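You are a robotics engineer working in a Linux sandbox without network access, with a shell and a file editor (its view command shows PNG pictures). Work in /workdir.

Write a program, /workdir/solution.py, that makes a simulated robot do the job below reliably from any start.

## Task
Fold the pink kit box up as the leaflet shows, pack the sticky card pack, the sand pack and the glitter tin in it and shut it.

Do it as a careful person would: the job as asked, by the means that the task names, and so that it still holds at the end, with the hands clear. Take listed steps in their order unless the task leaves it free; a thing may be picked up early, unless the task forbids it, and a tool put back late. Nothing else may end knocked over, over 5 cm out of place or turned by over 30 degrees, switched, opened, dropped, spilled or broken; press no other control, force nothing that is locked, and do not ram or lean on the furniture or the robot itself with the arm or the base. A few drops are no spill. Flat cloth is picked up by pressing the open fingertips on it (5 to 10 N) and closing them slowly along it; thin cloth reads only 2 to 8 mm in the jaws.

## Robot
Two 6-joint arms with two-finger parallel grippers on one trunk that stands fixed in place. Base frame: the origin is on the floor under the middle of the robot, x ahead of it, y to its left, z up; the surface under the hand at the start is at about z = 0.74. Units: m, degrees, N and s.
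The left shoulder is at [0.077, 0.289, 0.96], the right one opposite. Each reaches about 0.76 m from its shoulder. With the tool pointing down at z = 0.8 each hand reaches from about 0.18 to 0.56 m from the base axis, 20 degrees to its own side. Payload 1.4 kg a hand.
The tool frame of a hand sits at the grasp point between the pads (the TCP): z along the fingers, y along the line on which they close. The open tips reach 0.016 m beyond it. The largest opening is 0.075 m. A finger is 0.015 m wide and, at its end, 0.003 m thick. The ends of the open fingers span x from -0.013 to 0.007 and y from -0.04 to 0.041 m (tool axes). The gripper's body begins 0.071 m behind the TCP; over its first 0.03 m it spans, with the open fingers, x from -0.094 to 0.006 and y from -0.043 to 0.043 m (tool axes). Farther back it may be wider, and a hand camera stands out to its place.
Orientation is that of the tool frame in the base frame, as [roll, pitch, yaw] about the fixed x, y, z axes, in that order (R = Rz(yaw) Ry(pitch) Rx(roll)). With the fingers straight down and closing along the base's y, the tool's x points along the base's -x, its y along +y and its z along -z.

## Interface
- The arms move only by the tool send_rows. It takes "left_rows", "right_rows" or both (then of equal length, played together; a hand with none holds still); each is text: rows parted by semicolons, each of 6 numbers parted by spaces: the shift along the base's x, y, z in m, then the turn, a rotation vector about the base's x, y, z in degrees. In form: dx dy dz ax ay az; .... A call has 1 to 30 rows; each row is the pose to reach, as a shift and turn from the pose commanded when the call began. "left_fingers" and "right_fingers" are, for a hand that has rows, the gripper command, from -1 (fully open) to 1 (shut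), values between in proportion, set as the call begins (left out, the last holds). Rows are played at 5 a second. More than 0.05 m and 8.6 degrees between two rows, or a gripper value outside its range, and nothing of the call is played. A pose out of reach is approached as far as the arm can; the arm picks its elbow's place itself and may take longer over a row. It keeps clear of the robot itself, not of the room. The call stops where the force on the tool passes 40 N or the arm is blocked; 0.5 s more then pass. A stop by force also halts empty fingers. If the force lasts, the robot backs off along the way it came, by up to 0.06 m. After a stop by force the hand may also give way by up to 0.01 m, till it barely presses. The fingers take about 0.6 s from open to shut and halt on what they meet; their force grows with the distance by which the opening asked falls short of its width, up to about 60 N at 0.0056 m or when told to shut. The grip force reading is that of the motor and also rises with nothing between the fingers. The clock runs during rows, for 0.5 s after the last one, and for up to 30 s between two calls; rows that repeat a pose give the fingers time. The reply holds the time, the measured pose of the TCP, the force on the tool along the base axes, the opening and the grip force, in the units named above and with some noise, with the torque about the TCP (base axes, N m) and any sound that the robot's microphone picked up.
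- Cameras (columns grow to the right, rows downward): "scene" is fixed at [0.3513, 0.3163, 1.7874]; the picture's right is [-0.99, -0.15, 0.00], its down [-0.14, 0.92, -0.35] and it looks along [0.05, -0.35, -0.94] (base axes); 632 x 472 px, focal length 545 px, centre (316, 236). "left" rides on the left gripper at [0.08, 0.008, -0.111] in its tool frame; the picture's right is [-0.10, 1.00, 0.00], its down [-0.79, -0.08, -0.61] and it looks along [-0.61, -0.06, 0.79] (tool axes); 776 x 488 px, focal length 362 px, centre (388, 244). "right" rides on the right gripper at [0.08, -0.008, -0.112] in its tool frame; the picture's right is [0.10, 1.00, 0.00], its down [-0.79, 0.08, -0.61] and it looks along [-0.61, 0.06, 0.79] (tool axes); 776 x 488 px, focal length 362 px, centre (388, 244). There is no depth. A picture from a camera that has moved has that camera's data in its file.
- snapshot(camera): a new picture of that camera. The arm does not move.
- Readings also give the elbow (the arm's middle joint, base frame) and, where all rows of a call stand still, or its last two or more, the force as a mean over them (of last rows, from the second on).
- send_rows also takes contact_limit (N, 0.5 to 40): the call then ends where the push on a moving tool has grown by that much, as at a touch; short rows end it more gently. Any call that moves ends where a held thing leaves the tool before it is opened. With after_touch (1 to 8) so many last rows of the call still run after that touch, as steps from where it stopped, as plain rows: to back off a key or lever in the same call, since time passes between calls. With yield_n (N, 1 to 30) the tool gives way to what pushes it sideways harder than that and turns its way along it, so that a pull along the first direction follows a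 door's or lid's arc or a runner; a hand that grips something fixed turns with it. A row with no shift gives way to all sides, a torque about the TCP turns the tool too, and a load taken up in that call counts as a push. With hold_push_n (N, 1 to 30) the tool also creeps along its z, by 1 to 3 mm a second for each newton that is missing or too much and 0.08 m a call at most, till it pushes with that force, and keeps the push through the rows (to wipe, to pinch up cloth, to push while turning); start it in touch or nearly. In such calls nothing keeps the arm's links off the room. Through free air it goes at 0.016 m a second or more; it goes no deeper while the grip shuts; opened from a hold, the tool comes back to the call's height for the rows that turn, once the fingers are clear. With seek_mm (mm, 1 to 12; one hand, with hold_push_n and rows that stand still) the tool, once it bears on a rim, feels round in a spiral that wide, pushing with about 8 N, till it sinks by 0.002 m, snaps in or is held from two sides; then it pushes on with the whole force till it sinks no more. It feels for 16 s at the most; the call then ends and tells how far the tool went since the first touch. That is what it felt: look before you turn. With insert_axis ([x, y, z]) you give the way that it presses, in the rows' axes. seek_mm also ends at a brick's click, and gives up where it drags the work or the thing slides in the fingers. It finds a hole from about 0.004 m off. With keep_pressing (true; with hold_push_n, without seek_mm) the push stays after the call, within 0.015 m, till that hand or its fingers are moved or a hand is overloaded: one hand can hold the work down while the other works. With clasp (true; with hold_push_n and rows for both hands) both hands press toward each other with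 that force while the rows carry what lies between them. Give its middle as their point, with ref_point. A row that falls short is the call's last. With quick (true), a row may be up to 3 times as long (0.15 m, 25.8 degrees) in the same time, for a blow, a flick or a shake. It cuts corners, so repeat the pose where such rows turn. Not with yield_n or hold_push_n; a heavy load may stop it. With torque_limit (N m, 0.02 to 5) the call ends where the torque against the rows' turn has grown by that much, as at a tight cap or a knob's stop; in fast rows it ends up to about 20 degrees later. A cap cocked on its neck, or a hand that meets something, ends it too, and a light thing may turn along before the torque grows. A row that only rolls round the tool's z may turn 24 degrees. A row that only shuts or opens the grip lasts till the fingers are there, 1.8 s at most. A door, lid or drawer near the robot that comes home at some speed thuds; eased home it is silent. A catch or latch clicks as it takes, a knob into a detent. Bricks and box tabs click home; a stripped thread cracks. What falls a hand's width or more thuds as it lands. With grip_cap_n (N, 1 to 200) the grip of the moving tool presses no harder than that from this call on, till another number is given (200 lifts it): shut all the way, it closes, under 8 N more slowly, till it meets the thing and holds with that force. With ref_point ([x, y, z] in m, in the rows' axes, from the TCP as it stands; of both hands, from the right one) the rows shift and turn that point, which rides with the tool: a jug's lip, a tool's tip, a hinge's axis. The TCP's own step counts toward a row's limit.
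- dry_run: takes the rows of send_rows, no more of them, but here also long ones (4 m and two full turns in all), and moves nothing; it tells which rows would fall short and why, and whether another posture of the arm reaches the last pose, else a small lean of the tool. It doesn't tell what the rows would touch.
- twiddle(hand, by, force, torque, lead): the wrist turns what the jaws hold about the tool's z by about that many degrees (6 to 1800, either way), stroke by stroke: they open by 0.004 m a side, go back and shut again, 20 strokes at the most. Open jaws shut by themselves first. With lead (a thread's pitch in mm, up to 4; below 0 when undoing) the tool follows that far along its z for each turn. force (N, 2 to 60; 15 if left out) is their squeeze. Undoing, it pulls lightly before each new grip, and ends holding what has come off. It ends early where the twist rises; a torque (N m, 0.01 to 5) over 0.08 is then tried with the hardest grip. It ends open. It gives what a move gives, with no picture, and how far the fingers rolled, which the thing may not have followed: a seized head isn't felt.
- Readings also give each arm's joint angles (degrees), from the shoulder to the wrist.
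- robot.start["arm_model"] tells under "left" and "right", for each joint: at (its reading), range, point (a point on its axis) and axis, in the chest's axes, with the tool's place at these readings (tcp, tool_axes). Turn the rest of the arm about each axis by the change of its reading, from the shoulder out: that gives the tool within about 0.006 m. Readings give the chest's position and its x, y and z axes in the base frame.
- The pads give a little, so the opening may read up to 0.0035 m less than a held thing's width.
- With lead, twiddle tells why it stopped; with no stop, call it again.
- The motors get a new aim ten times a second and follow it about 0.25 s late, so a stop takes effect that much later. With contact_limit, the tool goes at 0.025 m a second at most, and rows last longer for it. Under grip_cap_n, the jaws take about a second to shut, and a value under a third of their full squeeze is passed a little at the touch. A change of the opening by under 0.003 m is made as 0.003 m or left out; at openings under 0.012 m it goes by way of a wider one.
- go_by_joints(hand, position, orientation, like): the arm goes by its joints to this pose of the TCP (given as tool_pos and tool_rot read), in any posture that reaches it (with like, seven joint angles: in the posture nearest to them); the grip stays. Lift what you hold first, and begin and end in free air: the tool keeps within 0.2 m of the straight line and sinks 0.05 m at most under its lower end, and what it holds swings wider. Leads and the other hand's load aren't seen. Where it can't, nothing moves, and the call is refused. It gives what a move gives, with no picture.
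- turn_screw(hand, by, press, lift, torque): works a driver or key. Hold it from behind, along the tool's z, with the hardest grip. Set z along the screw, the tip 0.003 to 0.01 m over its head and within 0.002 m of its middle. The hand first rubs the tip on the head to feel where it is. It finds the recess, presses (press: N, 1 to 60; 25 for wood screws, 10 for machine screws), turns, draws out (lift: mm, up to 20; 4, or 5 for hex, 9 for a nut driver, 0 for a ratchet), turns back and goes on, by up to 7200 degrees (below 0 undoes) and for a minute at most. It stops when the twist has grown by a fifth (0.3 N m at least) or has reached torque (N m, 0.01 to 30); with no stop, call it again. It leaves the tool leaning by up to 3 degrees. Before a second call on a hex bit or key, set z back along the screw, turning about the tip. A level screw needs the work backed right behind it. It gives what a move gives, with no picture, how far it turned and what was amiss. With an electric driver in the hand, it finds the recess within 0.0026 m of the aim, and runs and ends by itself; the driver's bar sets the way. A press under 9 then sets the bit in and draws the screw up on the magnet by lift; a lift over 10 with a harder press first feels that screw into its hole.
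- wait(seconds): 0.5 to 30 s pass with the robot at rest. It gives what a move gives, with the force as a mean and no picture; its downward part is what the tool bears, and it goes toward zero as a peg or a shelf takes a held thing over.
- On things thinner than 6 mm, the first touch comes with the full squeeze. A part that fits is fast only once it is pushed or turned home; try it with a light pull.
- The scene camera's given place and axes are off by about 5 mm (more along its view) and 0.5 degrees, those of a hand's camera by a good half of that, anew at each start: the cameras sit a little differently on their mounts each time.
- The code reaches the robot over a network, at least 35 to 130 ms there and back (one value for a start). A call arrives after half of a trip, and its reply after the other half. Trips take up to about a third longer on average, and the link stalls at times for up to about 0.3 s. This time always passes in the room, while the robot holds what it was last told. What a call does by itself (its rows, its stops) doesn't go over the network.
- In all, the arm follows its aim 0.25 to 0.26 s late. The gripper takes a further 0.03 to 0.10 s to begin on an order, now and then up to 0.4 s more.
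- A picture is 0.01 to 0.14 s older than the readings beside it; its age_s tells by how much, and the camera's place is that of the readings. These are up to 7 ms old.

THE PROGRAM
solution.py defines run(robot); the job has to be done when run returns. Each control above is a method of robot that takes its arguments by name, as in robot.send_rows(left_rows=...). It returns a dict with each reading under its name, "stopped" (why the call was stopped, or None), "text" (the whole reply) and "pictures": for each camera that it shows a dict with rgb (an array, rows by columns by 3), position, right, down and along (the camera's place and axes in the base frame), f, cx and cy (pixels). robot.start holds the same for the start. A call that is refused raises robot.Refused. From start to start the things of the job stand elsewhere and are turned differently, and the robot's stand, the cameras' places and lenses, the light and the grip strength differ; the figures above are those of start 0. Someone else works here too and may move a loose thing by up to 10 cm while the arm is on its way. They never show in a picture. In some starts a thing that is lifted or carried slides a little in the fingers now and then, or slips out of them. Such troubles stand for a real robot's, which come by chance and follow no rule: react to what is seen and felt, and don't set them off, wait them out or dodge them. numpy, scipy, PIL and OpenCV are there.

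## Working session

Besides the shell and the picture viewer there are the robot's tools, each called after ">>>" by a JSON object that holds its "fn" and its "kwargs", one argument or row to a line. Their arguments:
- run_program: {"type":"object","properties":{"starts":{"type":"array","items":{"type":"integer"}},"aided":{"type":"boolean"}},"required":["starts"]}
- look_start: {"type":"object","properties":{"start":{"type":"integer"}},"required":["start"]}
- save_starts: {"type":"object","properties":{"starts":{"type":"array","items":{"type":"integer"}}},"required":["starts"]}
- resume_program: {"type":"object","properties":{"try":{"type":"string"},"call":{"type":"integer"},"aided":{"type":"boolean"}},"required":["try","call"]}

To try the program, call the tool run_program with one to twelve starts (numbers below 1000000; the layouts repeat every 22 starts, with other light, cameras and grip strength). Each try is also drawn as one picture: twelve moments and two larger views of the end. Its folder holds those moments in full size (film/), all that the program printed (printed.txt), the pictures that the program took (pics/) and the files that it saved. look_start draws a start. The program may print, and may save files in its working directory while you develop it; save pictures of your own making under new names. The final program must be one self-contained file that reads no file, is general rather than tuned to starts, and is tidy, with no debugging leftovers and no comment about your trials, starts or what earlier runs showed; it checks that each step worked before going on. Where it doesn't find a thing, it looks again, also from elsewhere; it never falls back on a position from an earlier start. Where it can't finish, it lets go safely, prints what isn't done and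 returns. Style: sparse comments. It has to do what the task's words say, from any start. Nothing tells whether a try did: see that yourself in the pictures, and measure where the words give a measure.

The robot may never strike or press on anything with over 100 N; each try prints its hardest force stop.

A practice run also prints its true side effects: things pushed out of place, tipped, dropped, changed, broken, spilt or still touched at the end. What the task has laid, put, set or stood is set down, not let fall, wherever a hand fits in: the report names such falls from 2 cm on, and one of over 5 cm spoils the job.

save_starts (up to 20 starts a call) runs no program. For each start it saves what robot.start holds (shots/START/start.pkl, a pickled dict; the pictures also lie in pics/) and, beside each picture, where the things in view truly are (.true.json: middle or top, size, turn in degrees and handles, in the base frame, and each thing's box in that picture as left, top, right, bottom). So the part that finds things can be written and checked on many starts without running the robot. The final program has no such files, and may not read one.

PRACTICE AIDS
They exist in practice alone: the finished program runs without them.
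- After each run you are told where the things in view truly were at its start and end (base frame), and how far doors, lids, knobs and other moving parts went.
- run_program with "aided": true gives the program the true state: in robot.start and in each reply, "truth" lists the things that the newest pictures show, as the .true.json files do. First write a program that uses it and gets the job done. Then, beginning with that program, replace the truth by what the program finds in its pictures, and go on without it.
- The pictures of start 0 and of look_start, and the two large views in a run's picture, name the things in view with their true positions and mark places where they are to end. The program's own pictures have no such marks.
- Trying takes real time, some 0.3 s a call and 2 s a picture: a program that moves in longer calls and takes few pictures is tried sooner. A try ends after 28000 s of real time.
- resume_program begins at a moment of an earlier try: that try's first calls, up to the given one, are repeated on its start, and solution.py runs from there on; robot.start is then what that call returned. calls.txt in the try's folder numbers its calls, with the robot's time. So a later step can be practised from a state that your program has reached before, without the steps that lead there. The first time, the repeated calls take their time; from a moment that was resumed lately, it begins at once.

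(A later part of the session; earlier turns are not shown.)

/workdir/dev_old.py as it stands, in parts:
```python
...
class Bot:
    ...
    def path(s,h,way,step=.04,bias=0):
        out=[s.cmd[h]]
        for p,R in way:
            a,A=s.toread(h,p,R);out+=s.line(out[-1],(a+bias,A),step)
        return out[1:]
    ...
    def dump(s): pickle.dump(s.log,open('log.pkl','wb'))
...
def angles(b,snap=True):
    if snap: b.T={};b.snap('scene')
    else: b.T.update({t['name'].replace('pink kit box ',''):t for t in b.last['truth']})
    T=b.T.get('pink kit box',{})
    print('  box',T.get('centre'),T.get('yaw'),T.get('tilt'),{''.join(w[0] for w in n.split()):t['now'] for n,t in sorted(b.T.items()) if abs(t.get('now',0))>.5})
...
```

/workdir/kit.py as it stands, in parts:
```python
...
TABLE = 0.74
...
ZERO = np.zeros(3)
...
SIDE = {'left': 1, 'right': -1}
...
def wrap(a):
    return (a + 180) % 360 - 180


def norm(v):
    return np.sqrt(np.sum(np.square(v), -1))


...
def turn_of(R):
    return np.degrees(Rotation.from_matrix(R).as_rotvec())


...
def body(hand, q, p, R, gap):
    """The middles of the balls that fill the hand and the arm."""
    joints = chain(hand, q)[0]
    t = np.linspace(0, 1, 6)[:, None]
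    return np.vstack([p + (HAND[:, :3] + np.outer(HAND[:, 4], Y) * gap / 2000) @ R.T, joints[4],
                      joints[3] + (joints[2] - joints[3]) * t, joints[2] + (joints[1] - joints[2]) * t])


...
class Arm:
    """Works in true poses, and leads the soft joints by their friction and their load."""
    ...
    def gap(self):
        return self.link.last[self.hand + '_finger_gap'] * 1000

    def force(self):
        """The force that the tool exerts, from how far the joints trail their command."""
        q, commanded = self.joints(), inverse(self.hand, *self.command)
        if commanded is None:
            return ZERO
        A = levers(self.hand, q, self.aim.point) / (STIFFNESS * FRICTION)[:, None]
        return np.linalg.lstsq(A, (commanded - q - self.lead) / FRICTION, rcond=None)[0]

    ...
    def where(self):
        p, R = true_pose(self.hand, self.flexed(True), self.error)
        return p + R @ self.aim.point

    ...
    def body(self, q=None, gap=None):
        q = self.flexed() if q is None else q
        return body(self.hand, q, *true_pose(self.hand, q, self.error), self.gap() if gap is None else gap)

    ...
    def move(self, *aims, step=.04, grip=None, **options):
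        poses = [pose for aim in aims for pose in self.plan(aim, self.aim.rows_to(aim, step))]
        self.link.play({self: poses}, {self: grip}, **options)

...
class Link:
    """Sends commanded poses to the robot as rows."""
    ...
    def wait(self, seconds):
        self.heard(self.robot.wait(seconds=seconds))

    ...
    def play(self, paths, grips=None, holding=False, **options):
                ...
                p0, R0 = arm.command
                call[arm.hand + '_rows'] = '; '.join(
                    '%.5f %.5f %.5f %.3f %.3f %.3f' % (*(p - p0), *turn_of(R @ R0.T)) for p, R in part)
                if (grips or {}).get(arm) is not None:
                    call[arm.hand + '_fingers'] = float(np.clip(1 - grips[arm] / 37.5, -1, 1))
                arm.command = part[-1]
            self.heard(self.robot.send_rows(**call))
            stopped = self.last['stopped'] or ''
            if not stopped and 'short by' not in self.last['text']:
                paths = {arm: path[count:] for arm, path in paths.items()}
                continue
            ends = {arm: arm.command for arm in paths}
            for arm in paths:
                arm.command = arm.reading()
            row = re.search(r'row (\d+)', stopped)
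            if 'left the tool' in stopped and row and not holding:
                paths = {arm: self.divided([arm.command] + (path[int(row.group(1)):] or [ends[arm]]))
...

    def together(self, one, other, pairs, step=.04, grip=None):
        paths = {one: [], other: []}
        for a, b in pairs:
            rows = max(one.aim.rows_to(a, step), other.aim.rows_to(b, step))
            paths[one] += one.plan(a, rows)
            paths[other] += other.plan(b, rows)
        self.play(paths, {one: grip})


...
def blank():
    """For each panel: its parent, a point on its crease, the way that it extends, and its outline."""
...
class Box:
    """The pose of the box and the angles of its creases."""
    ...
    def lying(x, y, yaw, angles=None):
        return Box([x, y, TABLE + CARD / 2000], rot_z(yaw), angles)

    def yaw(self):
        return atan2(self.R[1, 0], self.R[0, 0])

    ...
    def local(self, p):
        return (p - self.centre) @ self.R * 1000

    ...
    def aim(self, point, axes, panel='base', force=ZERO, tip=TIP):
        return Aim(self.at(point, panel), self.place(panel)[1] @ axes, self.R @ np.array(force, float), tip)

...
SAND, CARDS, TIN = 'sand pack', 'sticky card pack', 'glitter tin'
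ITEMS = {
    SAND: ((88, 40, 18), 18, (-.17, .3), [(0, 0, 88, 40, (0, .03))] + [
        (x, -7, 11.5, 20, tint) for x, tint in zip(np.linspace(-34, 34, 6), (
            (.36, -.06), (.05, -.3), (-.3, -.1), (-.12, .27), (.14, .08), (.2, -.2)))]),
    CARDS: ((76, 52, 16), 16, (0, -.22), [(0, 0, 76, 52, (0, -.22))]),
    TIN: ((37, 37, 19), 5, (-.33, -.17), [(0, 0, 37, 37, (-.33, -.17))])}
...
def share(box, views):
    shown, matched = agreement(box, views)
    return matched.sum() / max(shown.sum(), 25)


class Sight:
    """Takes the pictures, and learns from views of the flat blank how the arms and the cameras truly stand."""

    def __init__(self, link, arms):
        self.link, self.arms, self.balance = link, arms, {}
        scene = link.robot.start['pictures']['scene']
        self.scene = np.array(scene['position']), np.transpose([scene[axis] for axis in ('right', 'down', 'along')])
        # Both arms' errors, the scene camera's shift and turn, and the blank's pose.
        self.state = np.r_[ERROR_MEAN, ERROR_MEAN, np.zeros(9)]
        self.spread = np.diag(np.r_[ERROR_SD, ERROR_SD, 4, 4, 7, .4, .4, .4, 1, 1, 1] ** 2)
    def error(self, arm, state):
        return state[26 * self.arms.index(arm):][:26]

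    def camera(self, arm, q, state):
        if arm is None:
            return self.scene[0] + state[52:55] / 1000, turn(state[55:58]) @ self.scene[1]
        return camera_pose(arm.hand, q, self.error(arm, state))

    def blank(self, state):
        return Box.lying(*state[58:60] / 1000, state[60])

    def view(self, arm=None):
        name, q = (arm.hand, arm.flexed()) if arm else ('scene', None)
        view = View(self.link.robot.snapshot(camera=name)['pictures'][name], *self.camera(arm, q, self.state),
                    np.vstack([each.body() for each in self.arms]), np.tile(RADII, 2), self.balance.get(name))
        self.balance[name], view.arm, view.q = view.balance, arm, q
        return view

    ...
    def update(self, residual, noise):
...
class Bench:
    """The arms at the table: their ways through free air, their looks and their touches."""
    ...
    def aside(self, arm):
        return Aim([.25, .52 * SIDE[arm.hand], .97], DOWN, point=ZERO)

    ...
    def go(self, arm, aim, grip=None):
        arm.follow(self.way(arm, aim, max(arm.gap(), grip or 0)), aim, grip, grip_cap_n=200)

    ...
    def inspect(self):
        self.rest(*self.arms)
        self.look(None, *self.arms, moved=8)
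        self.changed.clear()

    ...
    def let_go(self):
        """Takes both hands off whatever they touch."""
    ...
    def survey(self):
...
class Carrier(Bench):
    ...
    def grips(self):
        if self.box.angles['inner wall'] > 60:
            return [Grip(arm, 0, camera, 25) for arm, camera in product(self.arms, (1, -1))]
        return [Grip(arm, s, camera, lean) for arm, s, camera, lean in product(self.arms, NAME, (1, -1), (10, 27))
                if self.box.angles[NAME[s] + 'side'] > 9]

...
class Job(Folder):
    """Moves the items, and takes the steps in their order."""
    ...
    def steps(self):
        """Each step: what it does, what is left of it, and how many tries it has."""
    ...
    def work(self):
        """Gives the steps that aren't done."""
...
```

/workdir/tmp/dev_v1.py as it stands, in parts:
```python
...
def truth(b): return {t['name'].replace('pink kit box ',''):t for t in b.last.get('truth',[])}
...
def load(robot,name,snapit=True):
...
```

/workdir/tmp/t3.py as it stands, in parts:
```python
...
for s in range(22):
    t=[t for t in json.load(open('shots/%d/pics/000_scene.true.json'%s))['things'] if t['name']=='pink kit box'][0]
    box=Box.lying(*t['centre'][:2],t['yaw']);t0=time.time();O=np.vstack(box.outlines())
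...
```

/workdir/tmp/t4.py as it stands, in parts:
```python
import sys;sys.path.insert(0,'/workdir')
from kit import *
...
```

```bash
cd /workdir; mv dev.py dev_v2.py; mv mock.py old/mock2.py; cat > dev.py <<'E'
import sys,pickle,time,traceback,os,importlib
sys.path.insert(0,'/workdir')
import kit
from kit import *
np.set_printoptions(precision=1,suppress=True,linewidth=250)
class S: n=0;truth={};shown={};job=None;off=np.zeros(3);out=None;t=0;pics=[];finds=0;stop=None;last=None
def log(*a): print(*a,file=S.out,flush=True)
def short(n): return ''.join(w[0] for w in n.split())
def I(v): return '['+' '.join('%d'%round(x) for x in v)+']'
def caller():
    return '>'.join('%s:%d'%(f.name,f.lineno) if k==0 else f.name for k,f in enumerate([f for f in traceback.extract_stack()[::-1] if f.filename.endswith('kit.py') and f.name not in('play','move','follow','together','heard','attempt','work','run','wait')][:2]))
def changes():
    s=''
    for n,t in S.truth.items():
        if 'now' in t: v=np.array([t['now']]);tol=2
        elif n=='pink kit box' or n in ITEMS: v=np.r_[np.array(t['centre'])*1000,t['yaw'],t['tilt']];tol=2.5
        else: continue
        if n not in S.shown or abs(wrap(v-S.shown[n])).max()>=tol:
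            if n in S.shown or len(v)>1 or abs(v[0])>2: s+=' %s=%s'%(short(n) if n!='pink kit box' else 'BOX','%d'%round(v[0]) if len(v)==1 else I(v))
            S.shown[n]=v
    return s
class Tap:
    def __init__(s,r): s.r=r;s.Refused=r.Refused;s.start=r.start
    def __getattr__(s,name):
        def call(**kw):
            r=getattr(s.r,name)(**kw);S.n+=1
            if r.get('truth'):
                S.fresh={t['name'].replace('pink kit box ',''):t for t in r['truth']};S.truth.update(S.fresh)
            if name=='snapshot': S.pic=r['pictures'][kw['camera']];return r
            S.t=r['time'];S.last=(name,[h for h in SIDE if h+'_rows' in kw],r);return r
        return call
def heard(self,reply,f=Link.heard):
    f(self,reply);name,hands,r=S.last;j=S.job;who=caller();ch=changes();s=''
    for a in j.arms:
        if a.hand in hands and j.box:
            s+=' %s e%s F%s g%.1f'%(a.hand[0].upper(),I(j.box.R.T@(a.where()-a.aim.p)*1000),I(j.box.R.T@a.force()),a.gap())
    x=(' STOP '+r['stopped'] if r.get('stopped') else '')+(' HEARD %s'%r['heard'] if r.get('heard') else '')+''.join(' SHORT '+l for l in r['text'].split('\n') if 'short by' in l)
    if ch or x or not who.startswith(('go:','settle')): log('#%d'%S.n,who+s+ch+x)
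Link.heard=heard
def view(self,arm=None,f=Sight.view):
    v=f(self,arm);v.n=S.n;v.robot=np.vstack([a.body() for a in self.arms]);v.meta={k:x for k,x in S.pic.items() if k!='rgb'};return v
Sight.view=view
def pack_view(v): return dict(n=v.n,cam=v.arm.hand if v.arm else 'scene',given=v.given,robot=v.robot,balance=v.balance,meta=v.meta,q=v.q)
def err(box):
    t=S.truth.get('pink kit box')
    if not t: return ''
    return 'err%s %.0f'%(I(box.R.T@(box.centre-t['centre']-S.off)*[1000,1000,0])[:-3]+']',wrap(box.yaw()-t['yaw']))+''.join(' %s%+.0f'%(short(n),box.angles[n]-t['now']) for n,t in S.fresh.items() if n in box.angles and 'now' in t and abs(box.angles[n]-t['now'])>4)
def find(self,guess,views,changed=(),moved=5,f=Sight.find):
    t0=time.time();pv=[pack_view(v) for v in views];box=f(self,guess,views,changed,moved)
    pickle.dump(dict(guess=guess,views=pv,changed=set(changed),moved=moved,truth=dict(S.truth),fresh=list(getattr(S,'fresh',[])),off=S.off,box=box),open('find_%d.pkl'%S.n,'wb'))
    if box is None: log('#%d LOOK FAILED'%S.n,caller());return box
    log('#%d look'%S.n,''.join(p['cam'][0] for p in pv),'%.2f'%share(box,views),'moved%s %.1f'%(I(guess.local(box.centre)[:2]),wrap(box.yaw()-guess.yaw())),err(box),*['%s=%.0f'%(short(n),box.angles[n]) for n in changed if not S.truth],'%.1fs'%(time.time()-t0) if time.time()-t0>2 else '',changes());return box
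Sight.find=find
def learn(self,v,f=Sight.learn):
    pv=pack_view(v);g=self.camera(v.arm,v.q,self.state);b=self.blank(self.state);ok=f(self,v)
    pickle.dump(dict(guess=b,views=[pv],truth=dict(S.truth)),open('learn_%d.pkl'%S.n,'wb'))
    log('#%d learn'%S.n,pv['cam'],ok,'%.2f'%share(b,[v]),(v.position-g[0])*1000,turn_of(v.axes@g[1].T),changes());return ok
Sight.learn=learn
def spot(self,name,v,centre,reach,f=Job.spot):
    ok=f(self,name,v,centre,reach);t=S.truth.get(name)
    pickle.dump(dict(name=name,views=[pack_view(v)],centre=centre,reach=reach,box=self.box,truth=dict(S.truth),off=S.off),open('spot_%d.pkl'%S.n,'wb'))
    log('#%d spot'%S.n,short(name),v.arm and v.arm.hand,*([I(np.array(self.items[name])*[1000,1000,1,1000])]+(['err',I((np.array(self.items[name][:2])-t['centre'][:2]-S.off[:2])*1000),'%.0f'%(wrap(2*(self.items[name][2]-t['yaw']))/2)] if t else []) if ok else ['NONE']),changes());return ok
Job.spot=spot
class Halt(Exception): pass
def save(j):
    j.link.wait(.5);r=j.link.robot;j.link.robot=None
    pickle.dump((j,{k:getattr(S,k) for k in('n','truth','off','shown')}),open('state_%d.pkl'%S.n,'wb'));j.link.robot=r
def attempt(self,step):
    save(self);log('=== #%d %s  t=%.0f real=%.0f'%(S.n,step.__name__,S.t,time.time()-S.t0),I([*self.box.centre[:2]*1000,self.box.yaw()]))
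    if step.__name__==S.stop: raise Halt
    def logged():
        try: step()
        except Failed as e:
            log('!!! FAILED',e,'>'.join('%s:%d'%(f.name,f.lineno) for f in traceback.extract_tb(e.__traceback__)[1:]));raise
    S.attempt(self,logged)
S.attempt=Job.attempt;Job.attempt=attempt
def main(robot,resume=None,stop=None,then=None):
    S.out=open('out.txt','w');S.t0=time.time();S.stop=stop;tap=Tap(robot)
    try:
        if resume:
            import glob
            j,d=pickle.load(open(glob.glob('/workdir/runs/%s*/state_%d.pkl'%resume)[0],'rb'));j.link.robot=tap;S.job=j
            for k,v in d.items(): setattr(S,k,v)
            j.link.last=robot.start
        else:
            j=S.job=Job(tap);j.survey();t=S.truth.get('pink kit box')
            if t: S.off=(j.box.centre-t['centre'])*[1,1,0];log('gauge',S.off*1000,j.box.yaw()-t['yaw'])
            for a in j.arms: log(a.hand,a.error[:14],a.error[20:])
        log('LEFT',then(j) if then else j.work())
    except Halt: log('halted')
    except Exception: log(traceback.format_exc())
    log('END t=%.0f real=%.0f calls=%d'%(S.t,time.time()-S.t0,S.n),' '.join('%s=%.0f'%(short(n),t['now']) for n,t in S.truth.items() if 'now' in t))
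E
cat > mock.py <<'E'
import sys,pickle,time,traceback,json
sys.path.insert(0,'/workdir')
from kit import *
import kit
np.set_printoptions(precision=2,suppress=True,linewidth=250)
class Rb:
    Refused=KeyError
    def __init__(s,k): s.start=pickle.load(open('/workdir/shots/%d/start.pkl'%(k%22),'rb'))
calls=[0,0]
def play(self,paths,grips=None,holding=False,**o):
    for a,p in paths.items():
        a.command=p[-1]
        if (grips or {}).get(a) is not None: a.g=grips[a]
    calls[0]+=1;calls[1]+=max(map(len,paths.values()))
Link.play=play;Link.wait=lambda s,t:None
Arm.joints=lambda s:getattr(s,'wanted',None) if hasattr(s,'wanted') else np.delete(s.link.last[s.hand+'_joint angles'],2)
Arm.force=lambda s:ZERO;Arm.gap=lambda s:getattr(s,'g',75)
Bench.look=lambda s,*a,**k:None;Bench.pinch=lambda s,*a:None
def land(s,arm,aim): arm.move(aim);return aim
Bench.land=land;Sight.view=lambda s,arm=None:type('V',(),{'arm':arm})
def spot(s,name,v,c,r): s.items[name]=s.real[name];return True
Job.spot=spot
def transfer(s,name,goals,f=Job.transfer): f(s,name,goals);s.real[name]=s.items[name]
Job.transfer=transfer
def lever(s,g,*a,f=Job.lever): s.notes.append('lever(%s %d %d %d)'%(g.arm.hand[0],g.s,g.camera,g.lean));x=s.box;w=g.arm.where;g.arm.where=lambda:g.arm.aim.p+x.R[:,0]*g.s*.008*(norm(g.arm.aim.force)<1);f(s,g,*a);del g.arm.where
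Job.lever=lever
def carry(s,g,goals,f=Job.carry): f(s,g,goals);s.notes.append('%s%d(%.0f %.0f %.0f)'%(g.arm.hand[0],g.s,*s.box.centre[:2]*100,s.box.yaw()))
Job.carry=carry
def drag(s,f=Job.drag): f(s);s.notes.append('DRAG(%.0f %.0f)'%tuple(s.box.centre[:2]*100))
Job.drag=drag
def attempt(s,step):
    t=time.time()
    try: step();s.inspect()
    except Failed as e:
        s.notes.append('\n  FAIL %s %s'%(e,'>'.join('%s:%d'%(f.name,f.lineno) for f in traceback.extract_tb(e.__traceback__)[1:] if f.filename.endswith('kit.py'))));s.let_go();s.fails+=1
        if s.fails>2: raise
    if time.time()-t>8: s.notes.append('%s %.0fs'%(step.__name__,time.time()-t))
Job.attempt=attempt
def layout(k):
    T={t['name']:t for t in json.load(open('/workdir/shots/%d/pics/000_scene.true.json'%k))['things']}
    for c in('left','right'): T.update({t['name']:t for t in json.load(open('/workdir/shots/%d/pics/000_%s.true.json'%(k,c)))['things']})
    D={SAND:(.4,.3,0),CARDS:(.4,-.3,0),TIN:(.5,.3,0)}
    return (*T['pink kit box']['centre'][:2],T['pink kit box']['yaw']),{n:(*T[n]['centre'][:2],T[n]['yaw'],TABLE) if n in T else (*D[n],TABLE) for n in ITEMS}
def trial(k,box=None,upto=None):
    j=Job(Rb(k));b,j.real=layout(k%22);j.box=Box.lying(*(box or b));j.notes=[];j.fails=0;t=time.time();calls[:]=0,0
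    if upto: st=j.steps();j.steps=lambda:st[upto[0]:upto[1]]
    try:
        for a in j.arms: j.go(a,j.aside(a))
        left=j.work()
    except Failed: left='gave up'
    print(k,np.array(box or b),left,calls,'%.0fs'%(time.time()-t),*j.notes,flush=True)
if __name__=='__main__':
    for k in eval(sys.argv[1]): trial(k,upto=eval(sys.argv[2]) if len(sys.argv)>2 else None)
E
python3 mock.py [1]
```

```text
1 [  0.42  -0.04 -92.  ] [] [306, 1858] 17s lever(r 1 -1 0) r1(35 -5 -45) r1(35 -5 -135) l-1(41 -5 -180) l-1(42 -2 -180) l0(42 -2 -180) l0(48 -1 148) l0(49 6 172) l0(42 -1 -180)
```

```bash
cd /workdir; cat > solution.py <<'E'
import sys
sys.path.insert(0,'/workdir')
import dev
def run(robot): dev.main(robot,stop='fold_ears')
E
cat > o.sh <<'E'
#!/bin/bash
# o.sh run-prefix [from-pattern] [width]
R=$(ls -d /workdir/runs/${1}* | tail -1); echo $R; sed -n "/${2:-.}/,\$p" $R/out.txt | cut -c1-${3:-220}; grep -A30 Traceback $R/printed.txt | tail -6
E
(python3 mock.py 'range(0,22,2)' > tmp/m0.txt 2>&1 & python3 mock.py 'range(3,22,2)' > tmp/m1.txt 2>&1; wait); cat tmp/m0.txt tmp/m1.txt | cut -c1-300
```

```text
Traceback (most recent call last):
  File "/workdir/mock.py", line 53, in <module>
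    for k in eval(sys.argv[1]): trial(k,upto=eval(sys.argv[2]) if len(sys.argv)>2 else None)
                                ~~~~~^^^^^^^^^^^^^^^^^^^^^^^^^^^^^^^^^^^^^^^^^^^^^^^^^^^^^^^
  File "/workdir/mock.py", line 49, in trial
    left=j.work()
  File "/workdir/kit.py", line 1901, in work
    self.attempt(step)
    ~~~~~~~~~~~~^^^^^^
  File "/workdir/mock.py", line 33, in attempt
    try: step();s.inspect()
         ~~~~^^
  File "/workdir/kit.py", line 1529, in fold_sides
    ease, plan = self.lever_plan(self.box)
                 ~~~~~~~~~~~~~~~^^^^^^^^^^
  File "/workdir/kit.py", line 1446, in lever_plan
    value = min(value, *(500 * apart(points, each) - 5 for each in bodies))
  File "/workdir/kit.py", line 1446, in <genexpr>
    value = min(value, *(500 * apart(points, each) - 5 for each in bodies))
                               ~~~~~^^^^^^^^^^^^^^
  File "/workdir/kit.py", line 203, in apart
    return np.min(cdist(one, other) - RADII[:, None] - RADII)
                  ~~~~~^^^^^^^^^^^^
ValueError: XA must be a 2-dimensional array.
3 [   0.34   -0.06 -117.  ] gave up [194, 978] 26s lever(l -1 -1 0) l-1(35 3 -135) l-1(35 3 -45) r1(44 -1 -15) r1(35 -1 -45) r1(35 -1 -45) r1(35 -1 -45) r1(35 -1 -45) r1(35 -1 -45) r1(35 -1 -45) 
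  FAIL the box doesn't get to its place fold_ears:1554>bring:1407 r1(35 -1 -45) r1(35 -1 -45) r1(35 -1 -45) r1(35 -1 -45) r1(35 -1 -45) 
  FAIL the box doesn't get to its place fold_ears:1554>bring:1407 r1(35 -1 -45) r1(35 -1 -45) r1(35 -1 -45) r1(35 -1 -45) r1(35 -1 -45) 
  FAIL the box doesn't get to its place fold_ears:1554>bring:1407
Traceback (most recent call last):
  File "/workdir/mock.py", line 53, in <module>
    for k in eval(sys.argv[1]): trial(k,upto=eval(sys.argv[2]) if len(sys.argv)>2 else None)
                                ~~~~~^^^^^^^^^^^^^^^^^^^^^^^^^^^^^^^^^^^^^^^^^^^^^^^^^^^^^^^
  File "/workdir/mock.py", line 49, in trial
    left=j.work()
  File "/workdir/kit.py", line 1901, in work
    self.attempt(step)
    ~~~~~~~~~~~~^^^^^^
  File "/workdir/mock.py", line 33, in attempt
    try: step();s.inspect()
         ~~~~^^
  File "/workdir/kit.py", line 1529, in fold_sides
    ease, plan = self.lever_plan(self.box)
                 ~~~~~~~~~~~~~~~^^^^^^^^^^
  File "/workdir/kit.py", line 1446, in lever_plan
    value = min(value, *(500 * apart(points, each) - 5 for each in bodies))
  File "/workdir/kit.py", line 1446, in <genexpr>
    value = min(value, *(500 * apart(points, each) - 5 for each in bodies))
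                               ~~~~~^^^^^^^^^^^^^^
  File "/workdir/kit.py", line 203, in apart
    return np.min(cdist(one, other) - RADII[:, None] - RADII)
                  ~~~~~^^^^^^^^^^^^
ValueError: XA must be a 2-dimensional array.
```

>>> {"fn": "run_program", "kwargs": {
  "starts": [2],
  "aided": true
}}

```text
start 2: the program ran to its end; ended at 231 s after 157 calls; force stops 0; side effects: none; picture: runs/062_start2/film.png
truly, at the start (base frame, m): pink kit box middle [0.457, 0.055, 0.741], turned -57.0 degrees; sticky card pack middle [0.555, -0.267, 0.748], turned -3.0 degrees; pink kit box inside top [0.458, 0.056, 0.743], turned -57.0 degrees; sand pack middle [0.287, 0.194, 0.749], turned 179.0 degrees; glitter tin middle [0.408, 0.306, 0.749], turned -127.0 degrees; pink kit box inner wall middle [0.336, -0.022, 0.741], turned to 0.0 degrees (shut 90.0, open 0.0); pink kit box wall top middle [0.358, -0.008, 0.741], turned to -0.0 degrees (shut 90.0, open 0.0); pink kit box right front ear middle [0.431, -0.079, 0.741], turned to -0.0 degrees (shut 90.0, open 0.0); pink kit box front wall middle [0.38, 0.006, 0.741], turned to -0.0 degrees (shut 90.0, open 0.0); pink kit box left front ear middle [0.324, 0.088, 0.741], turned to -0.0 degrees (shut 90.0, open 0.0); pink kit box left side middle [0.403, 0.139, 0.741], turned to -0.0 degrees (shut 90.0, open 0.0); pink kit box right side middle [0.511, -0.028, 0.741], turned to -0.0 degrees (shut 90.0, open 0.0); pink kit box left back ear middle [0.48, 0.188, 0.741], turned to 0.0 degrees (shut 90.0, open 0.0); pink kit box back wall middle [0.534, 0.105, 0.741], turned to -0.0 degrees (shut 90.0, open 0.0); pink kit box right back ear middle [0.587, 0.021, 0.741], turned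 to 0.0 degrees (shut 90.0, open 0.0); pink kit box left lid wing middle [0.561, 0.228, 0.741], turned to 0.0 degrees (shut 90.0, open 0.0)
truly, at the end (base frame, m): pink kit box middle [0.457, 0.055, 0.741], turned -57.0 degrees; sticky card pack middle [0.451, -0.465, 0.748], turned -2.0 degrees; pink kit box inside top [0.458, 0.056, 0.743], turned -57.0 degrees; sand pack middle [0.308, 0.388, 0.749], turned 179.0 degrees; glitter tin middle [0.417, 0.377, 0.749], turned -126.0 degrees; pink kit box left side middle [0.403, 0.139, 0.741], turned to -0.0 degrees (shut 90.0, open 0.0); pink kit box left back ear middle [0.48, 0.188, 0.741], turned to 0.0 degrees (shut 90.0, open 0.0); pink kit box left front ear middle [0.324, 0.088, 0.741], turned to -0.0 degrees (shut 90.0, open 0.0); pink kit box left lid wing middle [0.561, 0.228, 0.741], turned to 0.0 degrees (shut 90.0, open 0.0); pink kit box right front ear middle [0.431, -0.079, 0.741], turned to -0.0 degrees (shut 90.0, open 0.0); pink kit box back wall middle [0.534, 0.105, 0.741], turned to -0.0 degrees (shut 90.0, open 0.0); pink kit box inner wall middle [0.336, -0.022, 0.741], turned to 0.0 degrees (shut 90.0, open 0.0); pink kit box front wall middle [0.38, 0.006, 0.741], turned to -0.0 degrees (shut 90.0, open 0.0); pink kit box wall top middle [0.358, -0.008, 0.741], turned to -0.0 degrees (shut 90.0, open 0.0); pink kit box lid middle [0.607, 0.152, 0.741], turned to 0.0 degrees (shut 90.0, open 0.0); pink kit box right side middle [0.511, -0.028, 0.741], turned to -0.0 degrees (shut 90.0, open 0.0)
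truly, parts that move: pink kit box inner wall turns from 90 (shut) to 0 (open) degrees: 0 at the start, 0 to 0 on the way, 0 at the end; pink kit box wall top turns from 90 (shut) to 0 (open) degrees: -0 at the start, -0 to -0 on the way, -0 at the end; pink kit box right front ear turns from 90 (shut) to 0 (open) degrees: -0 at the start, -0 to -0 on the way, -0 at the end; pink kit box front wall turns from 90 (shut) to 0 (open) degrees: -0 at the start, -0 to -0 on the way, -0 at the end; pink kit box left front ear turns from 90 (shut) to 0 (open) degrees: -0 at the start, -0 to -0 on the way, -0 at the end; pink kit box left side turns from 90 (shut) to 0 (open) degrees: -0 at the start, -0 to -0 on the way, -0 at the end; pink kit box right side turns from 90 (shut) to 0 (open) degrees: -0 at the start, -0 to -0 on the way, -0 at the end; pink kit box left back ear turns from 90 (shut) to 0 (open) degrees: 0 at the start, 0 to 0 on the way, 0 at the end
```

```bash
cd /workdir; ./o.sh 062
```

```text
/workdir/runs/062_start2
#1 go:1184>survey BOX=[457 55 741 -57 0] scp=[555 -267 748 -3 0] sp=[287 194 749 179 0] gt=[408 306 749 -127 0]
#5 learn scene True 1.00 [3.8 4.  3.6] [-0.3  0.3  0. ] 
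#9 learn left True 0.97 [6.2 2.8 1.2] [2.  2.8 1.9] 
#12 learn left True 0.87 [-0.7  1.7 -0.7] [ 0.4 -0.3  0.5] 
#16 learn left True 0.96 [-1.8 -1.8  0.4] [-0.  -0.2 -0.4] 
#21 learn left True 0.92 [ 1.5 -0.2  0.1] [-0.2  0.1 -0.1] 
#25 learn left True 0.99 [-0.6  0.9  0.6] [-0.1 -0.2 -0. ] 
#29 learn left True 0.80 [ 1.   0.7 -0.2] [-0.2  0.1 -0. ] 
#33 learn left True 0.86 [0.7 0.1 0. ] [ 0.2 -0.1 -0.1] 
#38 learn right True 0.97 [-6.9  9.8  0.1] [ 0.5 -2.   1.4] 
#41 learn right True 0.91 [-2.8 -0.7  0.3] [-0.  -0.4 -0.3] 
#46 learn right True 0.96 [-4.7  3.4 -2. ] [0.6 0.3 0.4] 
#50 learn right True 0.90 [-1.9 -0.  -0.1] [-0.3 -0.1 -0. ] 
#54 learn right True 0.94 [ 0.1 -0.   0.2] [ 0. -0.  0.] 
#58 learn right True 0.92 [-0.6 -1.8 -0.3] [ 0.  -0.3 -0.4] 
#62 learn right True 0.98 [0.1 0.6 0.1] [-0.2  0.2  0. ] 
gauge [-4.7  3.2  0. ] -0.018912001427629832
left [ 0.   0.4 -0.   3.3  1.4  1.8  8.6 -0.8 -4.6 -0.1 -1.  -1.3 -1.4 -0.6] [ 1.1 -0.8 -1.7  0.   0.3 -0. ]
right [ 0.7  0.5 -0.1 -1.7  0.7 -0.8 -8.   2.9 -0.9 -0.  -0.9 -1.1 -1.1 -0.5] [-2.2  2.   0.9  0.2 -0.4  0.1]
#64 
=== #64 clear_table  t=107 real=67 [452 58 -57]
#67 spot sp None [283 196 179 740] err [1 -1] 0 
#71 spot sp left [283 196 179 740] err [0 -1] 0 
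#76 spot sp left [281 196 179 740] err [-2 -1] 0 
#77 transfer:1829>clear_table L e[-1 -2 -1] F[1 2 6] g58.0
#79 transfer:1831>clear_table L e[-1 -1 0] F[0 1 1] g58.0
#80 grip:365>transfer L e[0 1 -2] F[0 1 4] g39.4
#81 grip:365>pinch L e[0 1 -2] F[0 1 4] g39.4
#82 transfer:1835>clear_table L e[0 1 -1] F[2 1 9] g39.4 sp=[307 389 779 179 1]
#84 transfer:1840>clear_table L e[-1 0 1] F[0 0 -2] g39.4 sp=[307 389 759 179 0]
#86 settle:362>transfer L e[2 3 -1] F[-1 -2 -4] g39.4 sp=[310 389 757 179 0]
#87 transfer:1842>clear_table L e[1 0 0] F[-1 -1 -5] g39.4 sp=[308 388 749 179 0]
#88 grip:365>transfer L e[0 0 0] F[0 -1 -3] g47.3
#89 transfer:1844>clear_table L e[1 2 -1] F[0 0 2] g47.3
#93 look slr 0.90 moved[0 0] 0.1 err[0 0] 0  
#94 
=== #94 clear_table  t=144 real=96 [452 58 -57]
#97 spot scp None [552 -263 -1 740] err [1 1] 2 
#101 spot scp right [552 -262 -2 740] err [1 2] 1 
#105 spot scp right [552 -262 -2 740] err [1 2] 1 
#106 transfer:1829>clear_table R e[-3 -2 0] F[1 0 -2] g69.9
#109 transfer:1831>clear_table R e[-1 0 1] F[0 0 -3] g69.9
#110 grip:365>transfer R e[0 0 -3] F[0 -1 5] g51.3
#111 grip:365>pinch R e[0 0 -3] F[0 -1 5] g51.3
#112 transfer:1835>clear_table R e[1 1 1] F[0 0 -7] g51.3 scp=[451 -467 779 -3 0]
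#115 transfer:1840>clear_table R e[-2 0 1] F[1 0 1] g51.3 scp=[450 -463 759 -3 0]
#117 settle:362>transfer R e[3 0 0] F[0 1 -4] g51.3 scp=[452 -466 758 -2 0]
#118 transfer:1842>clear_table R e[0 -1 0] F[0 0 -2] g51.3 scp=[451 -465 749 -2 0]
#119 grip:365>transfer R e[0 -1 -2] F[0 0 5] g59.2
#120 transfer:1844>clear_table R e[6 2 0] F[-2 0 1] g59.2
#124 look slr 0.90 moved[1 0] -0.2 err[1 0] -0  
#125 
=== #125 clear_table  t=184 real=126 [453 57 -57]
#128 spot gt None [403 307 0 740] err [0 -2] -53 
#132 spot gt left [402 309 0 740] err [-1 0] -53 
#137 spot gt left [402 308 0 740] err [-1 -1] -53 
#138 transfer:1829>clear_table L e[1 0 0] F[-1 0 0] g55.1
#141 transfer:1831>clear_table L e[-1 -1 0] F[1 0 2] g55.1
#142 grip:365>transfer L e[1 -1 -1] F[-1 0 0] g36.0
#143 grip:365>pinch L e[1 -1 -1] F[-1 0 0] g36.0
#144 transfer:1835>clear_table L e[-1 0 2] F[0 1 -3] g36.0 gt=[417 378 782 -126 0]
#145 settle:362>transfer L e[0 0 -1] F[0 0 -2] g36.0 gt=[416 378 779 -127 0]
#147 transfer:1840>clear_table L e[-1 -2 1] F[0 0 2] g36.0 gt=[414 377 759 -127 0]
#148 settle:362>transfer L e[0 3 0] F[0 0 -4] g36.0 gt=[419 377 758 -127 0]
#149 settle:362>transfer L e[0 0 0] F[0 1 -4] g36.0 gt=[416 377 757 -127 0]
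#150 transfer:1842>clear_table L e[0 0 1] F[-1 1 -3] g36.0 gt=[416 377 750 -126 0]
#151 grip:365>transfer L e[0 0 0] F[0 0 -1] g43.8
#152 transfer:1844>clear_table L e[2 4 -1] F[0 -3 7] g43.8
#156 look slr 0.90 moved[-3 3] -0.0 err[-2 3] -0  
#157 
=== #157 fold_sides  t=231 real=166 [453 61 -57]
Traceback (most recent call last):
  File "/workdir/dev.py", line 89, in main
    log('LEFT',then(j) if then else j.work())
                                    ~~~~~~^^
  File "/workdir/kit.py", line 1901, in work
    self.attempt(step)
    ~~~~~~~~~~~~^^^^^^
  File "/workdir/dev.py", line 75, in attempt
    S.attempt(self,logged)
    ~~~~~~~~~^^^^^^^^^^^^^
  File "/workdir/kit.py", line 1889, in attempt
    step()
    ~~~~^^
  File "/workdir/dev.py", line 72, in logged
    try: step()
         ~~~~^^
  File "/workdir/kit.py", line 1529, in fold_sides
    ease, plan = self.lever_plan(self.box)
                 ~~~~~~~~~~~~~~~^^^^^^^^^^
  File "/workdir/kit.py", line 1446, in lever_plan
    value = min(value, *(500 * apart(points, each) - 5 for each in bodies))
  File "/workdir/kit.py", line 1446, in <genexpr>
    value = min(value, *(500 * apart(points, each) - 5 for each in bodies))
                               ~~~~~^^^^^^^^^^^^^^
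  File "/workdir/kit.py", line 203, in apart
    return np.min(cdist(one, other) - RADII[:, None] - RADII)
                  ~~~~~^^^^^^^^^^^^
ValueError: XA must be a 2-dimensional array.

END t=231 real=166 calls=157 iw=0 wt=-0 rfe=-0 fw=-0 lfe=-0 rs=-0 ls=-0 rbe=0 bw=-0 lbe=0 l=0 llw=0 lf=0 rlw=0
```

```bash
cd /workdir && ls && wc -l src/*.py && cat build.py dev.py o.sh
```

```text
__pycache__
blank.py
build.py
core.py
dev.py
dev_old.py
dev_v2.py
feas.py
film.py
kin.py
kit.py
mock.py
model.py
o.sh
old
pics
poses.py
runs
shots
solution.py
src
start0
steps.py
tmp
tools_m.py
  449 src/a_arm.py
  142 src/b_box.py
  258 src/c_eye.py
  152 src/d_poses.py
  112 src/e_sight.py
  197 src/f_bench.py
  366 src/g_fold.py
  241 src/h_pack.py
 1917 total
import glob,sys
def text(): return ''.join(open(f).read() for f in sorted(glob.glob('/workdir/src/[a-z]_*.py')))
if __name__=='__main__':
    open('/workdir/kit.py','w').write(text())
    if 'final' in sys.argv: open('/workdir/solution.py','w').write(text())
import sys,pickle,time,traceback,os,importlib
sys.path.insert(0,'/workdir')
import kit
from kit import *
np.set_printoptions(precision=1,suppress=True,linewidth=250)
class S: n=0;truth={};shown={};job=None;off=np.zeros(3);out=None;t=0;pics=[];finds=0;stop=None;last=None
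def log(*a): print(*a,file=S.out,flush=True)
def short(n): return ''.join(w[0] for w in n.split())
def I(v): return '['+' '.join('%d'%round(x) for x in v)+']'
def caller():
    return '>'.join('%s:%d'%(f.name,f.lineno) if k==0 else f.name for k,f in enumerate([f for f in traceback.extract_stack()[::-1] if f.filename.endswith('kit.py') and f.name not in('play','move','follow','together','heard','attempt','work','run','wait')][:2]))
def changes():
    s=''
    for n,t in S.truth.items():
        if 'now' in t: v=np.array([t['now']]);tol=2
        elif n=='pink kit box' or n in ITEMS: v=np.r_[np.array(t['centre'])*1000,t['yaw'],t['tilt']];tol=2.5
        else: continue
        if n not in S.shown or abs(wrap(v-S.shown[n])).max()>=tol:
            if n in S.shown or len(v)>1 or abs(v[0])>2: s+=' %s=%s'%(short(n) if n!='pink kit box' else 'BOX','%d'%round(v[0]) if len(v)==1 else I(v))
            S.shown[n]=v
    return s
class Tap:
    def __init__(s,r): s.r=r;s.Refused=r.Refused;s.start=r.start
    def __getattr__(s,name):
        def call(**kw):
            r=getattr(s.r,name)(**kw);S.n+=1
            if r.get('truth'):
                S.fresh={t['name'].replace('pink kit box ',''):t for t in r['truth']};S.truth.update(S.fresh)
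            if name=='snapshot': S.pic=r['pictures'][kw['camera']];return r
            S.t=r['time'];S.last=(name,[h for h in SIDE if h+'_rows' in kw],r);return r
        return call
def heard(self,reply,f=Link.heard):
    f(self,reply);name,hands,r=S.last;j=S.job;who=caller();ch=changes();s=''
    for a in j.arms:
        if a.hand in hands and j.box:
            s+=' %s e%s F%s g%.1f'%(a.hand[0].upper(),I(j.box.R.T@(a.where()-a.aim.p)*1000),I(j.box.R.T@a.force()),a.gap())
    x=(' STOP '+r['stopped'] if r.get('stopped') else '')+(' HEARD %s'%r['heard'] if r.get('heard') else '')+''.join(' SHORT '+l for l in r['text'].split('\n') if 'short by' in l)
    if ch or x or not who.startswith(('go:','settle')): log('#%d'%S.n,who+s+ch+x)
Link.heard=heard
def view(self,arm=None,f=Sight.view):
    v=f(self,arm);v.n=S.n;v.robot=np.vstack([a.body() for a in self.arms]);v.meta={k:x for k,x in S.pic.items() if k!='rgb'};return v
Sight.view=view
def pack_view(v): return dict(n=v.n,cam=v.arm.hand if v.arm else 'scene',given=v.given,robot=v.robot,balance=v.balance,meta=v.meta,q=v.q)
def err(box):
    t=S.truth.get('pink kit box')
    if not t: return ''
    return 'err%s %.0f'%(I(box.R.T@(box.centre-t['centre']-S.off)*[1000,1000,0])[:-3]+']',wrap(box.yaw()-t['yaw']))+''.join(' %s%+.0f'%(short(n),box.angles[n]-t['now']) for n,t in S.fresh.items() if n in box.angles and 'now' in t and abs(box.angles[n]-t['now'])>4)
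def find(self,guess,views,changed=(),moved=5,f=Sight.find):
    t0=time.time();pv=[pack_view(v) for v in views];box=f(self,guess,views,changed,moved)
    pickle.dump(dict(guess=guess,views=pv,changed=set(changed),moved=moved,truth=dict(S.truth),fresh=list(getattr(S,'fresh',[])),off=S.off,box=box),open('find_%d.pkl'%S.n,'wb'))
    if box is None: log('#%d LOOK FAILED'%S.n,caller());return box
    log('#%d look'%S.n,''.join(p['cam'][0] for p in pv),'%.2f'%share(box,views),'moved%s %.1f'%(I(guess.local(box.centre)[:2]),wrap(box.yaw()-guess.yaw())),err(box),*['%s=%.0f'%(short(n),box.angles[n]) for n in changed if not S.truth],'%.1fs'%(time.time()-t0) if time.time()-t0>2 else '',changes());return box
Sight.find=find
def learn(self,v,f=Sight.learn):
    pv=pack_view(v);g=self.camera(v.arm,v.q,self.state);b=self.blank(self.state);ok=f(self,v)
    pickle.dump(dict(guess=b,views=[pv],truth=dict(S.truth)),open('learn_%d.pkl'%S.n,'wb'))
    log('#%d learn'%S.n,pv['cam'],ok,'%.2f'%share(b,[v]),(v.position-g[0])*1000,turn_of(v.axes@g[1].T),changes());return ok
Sight.learn=learn
def spot(self,name,v,centre,reach,f=Job.spot):
    ok=f(self,name,v,centre,reach);t=S.truth.get(name)
    pickle.dump(dict(name=name,views=[pack_view(v)],centre=centre,reach=reach,box=self.box,truth=dict(S.truth),off=S.off),open('spot_%d.pkl'%S.n,'wb'))
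    log('#%d spot'%S.n,short(name),v.arm and v.arm.hand,*([I(np.array(self.items[name])*[1000,1000,1,1000])]+(['err',I((np.array(self.items[name][:2])-t['centre'][:2]-S.off[:2])*1000),'%.0f'%(wrap(2*(self.items[name][2]-t['yaw']))/2)] if t else []) if ok else ['NONE']),changes());return ok
Job.spot=spot
class Halt(Exception): pass
def save(j):
    j.link.wait(.5);r=j.link.robot;j.link.robot=None
    pickle.dump((j,{k:getattr(S,k) for k in('n','truth','off','shown')}),open('state_%d.pkl'%S.n,'wb'));j.link.robot=r
def attempt(self,step):
    save(self);log('=== #%d %s  t=%.0f real=%.0f'%(S.n,step.__name__,S.t,time.time()-S.t0),I([*self.box.centre[:2]*1000,self.box.yaw()]))
    if step.__name__==S.stop: raise Halt
    def logged():
        try: step()
        except Failed as e:
            log('!!! FAILED',e,'>'.join('%s:%d'%(f.name,f.lineno) for f in traceback.extract_tb(e.__traceback__)[1:]));raise
    S.attempt(self,logged)
S.attempt=Job.attempt;Job.attempt=attempt
def main(robot,resume=None,stop=None,then=None):
    S.out=open('out.txt','w');S.t0=time.time();S.stop=stop;tap=Tap(robot)
    try:
        if resume:
            import glob
            j,d=pickle.load(open(glob.glob('/workdir/runs/%s*/state_%d.pkl'%resume)[0],'rb'));j.link.robot=tap;S.job=j
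            for k,v in d.items(): setattr(S,k,v)
            j.link.last=robot.start
        else:
            j=S.job=Job(tap);j.survey();t=S.truth.get('pink kit box')
            if t: S.off=(j.box.centre-t['centre'])*[1,1,0];log('gauge',S.off*1000,j.box.yaw()-t['yaw'])
            for a in j.arms: log(a.hand,a.error[:14],a.error[20:])
        log('LEFT',then(j) if then else j.work())
    except Halt: log('halted')
    except Exception: log(traceback.format_exc())
    log('END t=%.0f real=%.0f calls=%d'%(S.t,time.time()-S.t0,S.n),' '.join('%s=%.0f'%(short(n),t['now']) for n,t in S.truth.items() if 'now' in t))
#!/bin/bash
# o.sh run-prefix [from-pattern] [width]
R=$(ls -d /workdir/runs/${1}* | tail -1); echo $R; sed -n "/${2:-.}/,\$p" $R/out.txt | cut -c1-${3:-220}; grep -A30 Traceback $R/printed.txt | tail -6
```

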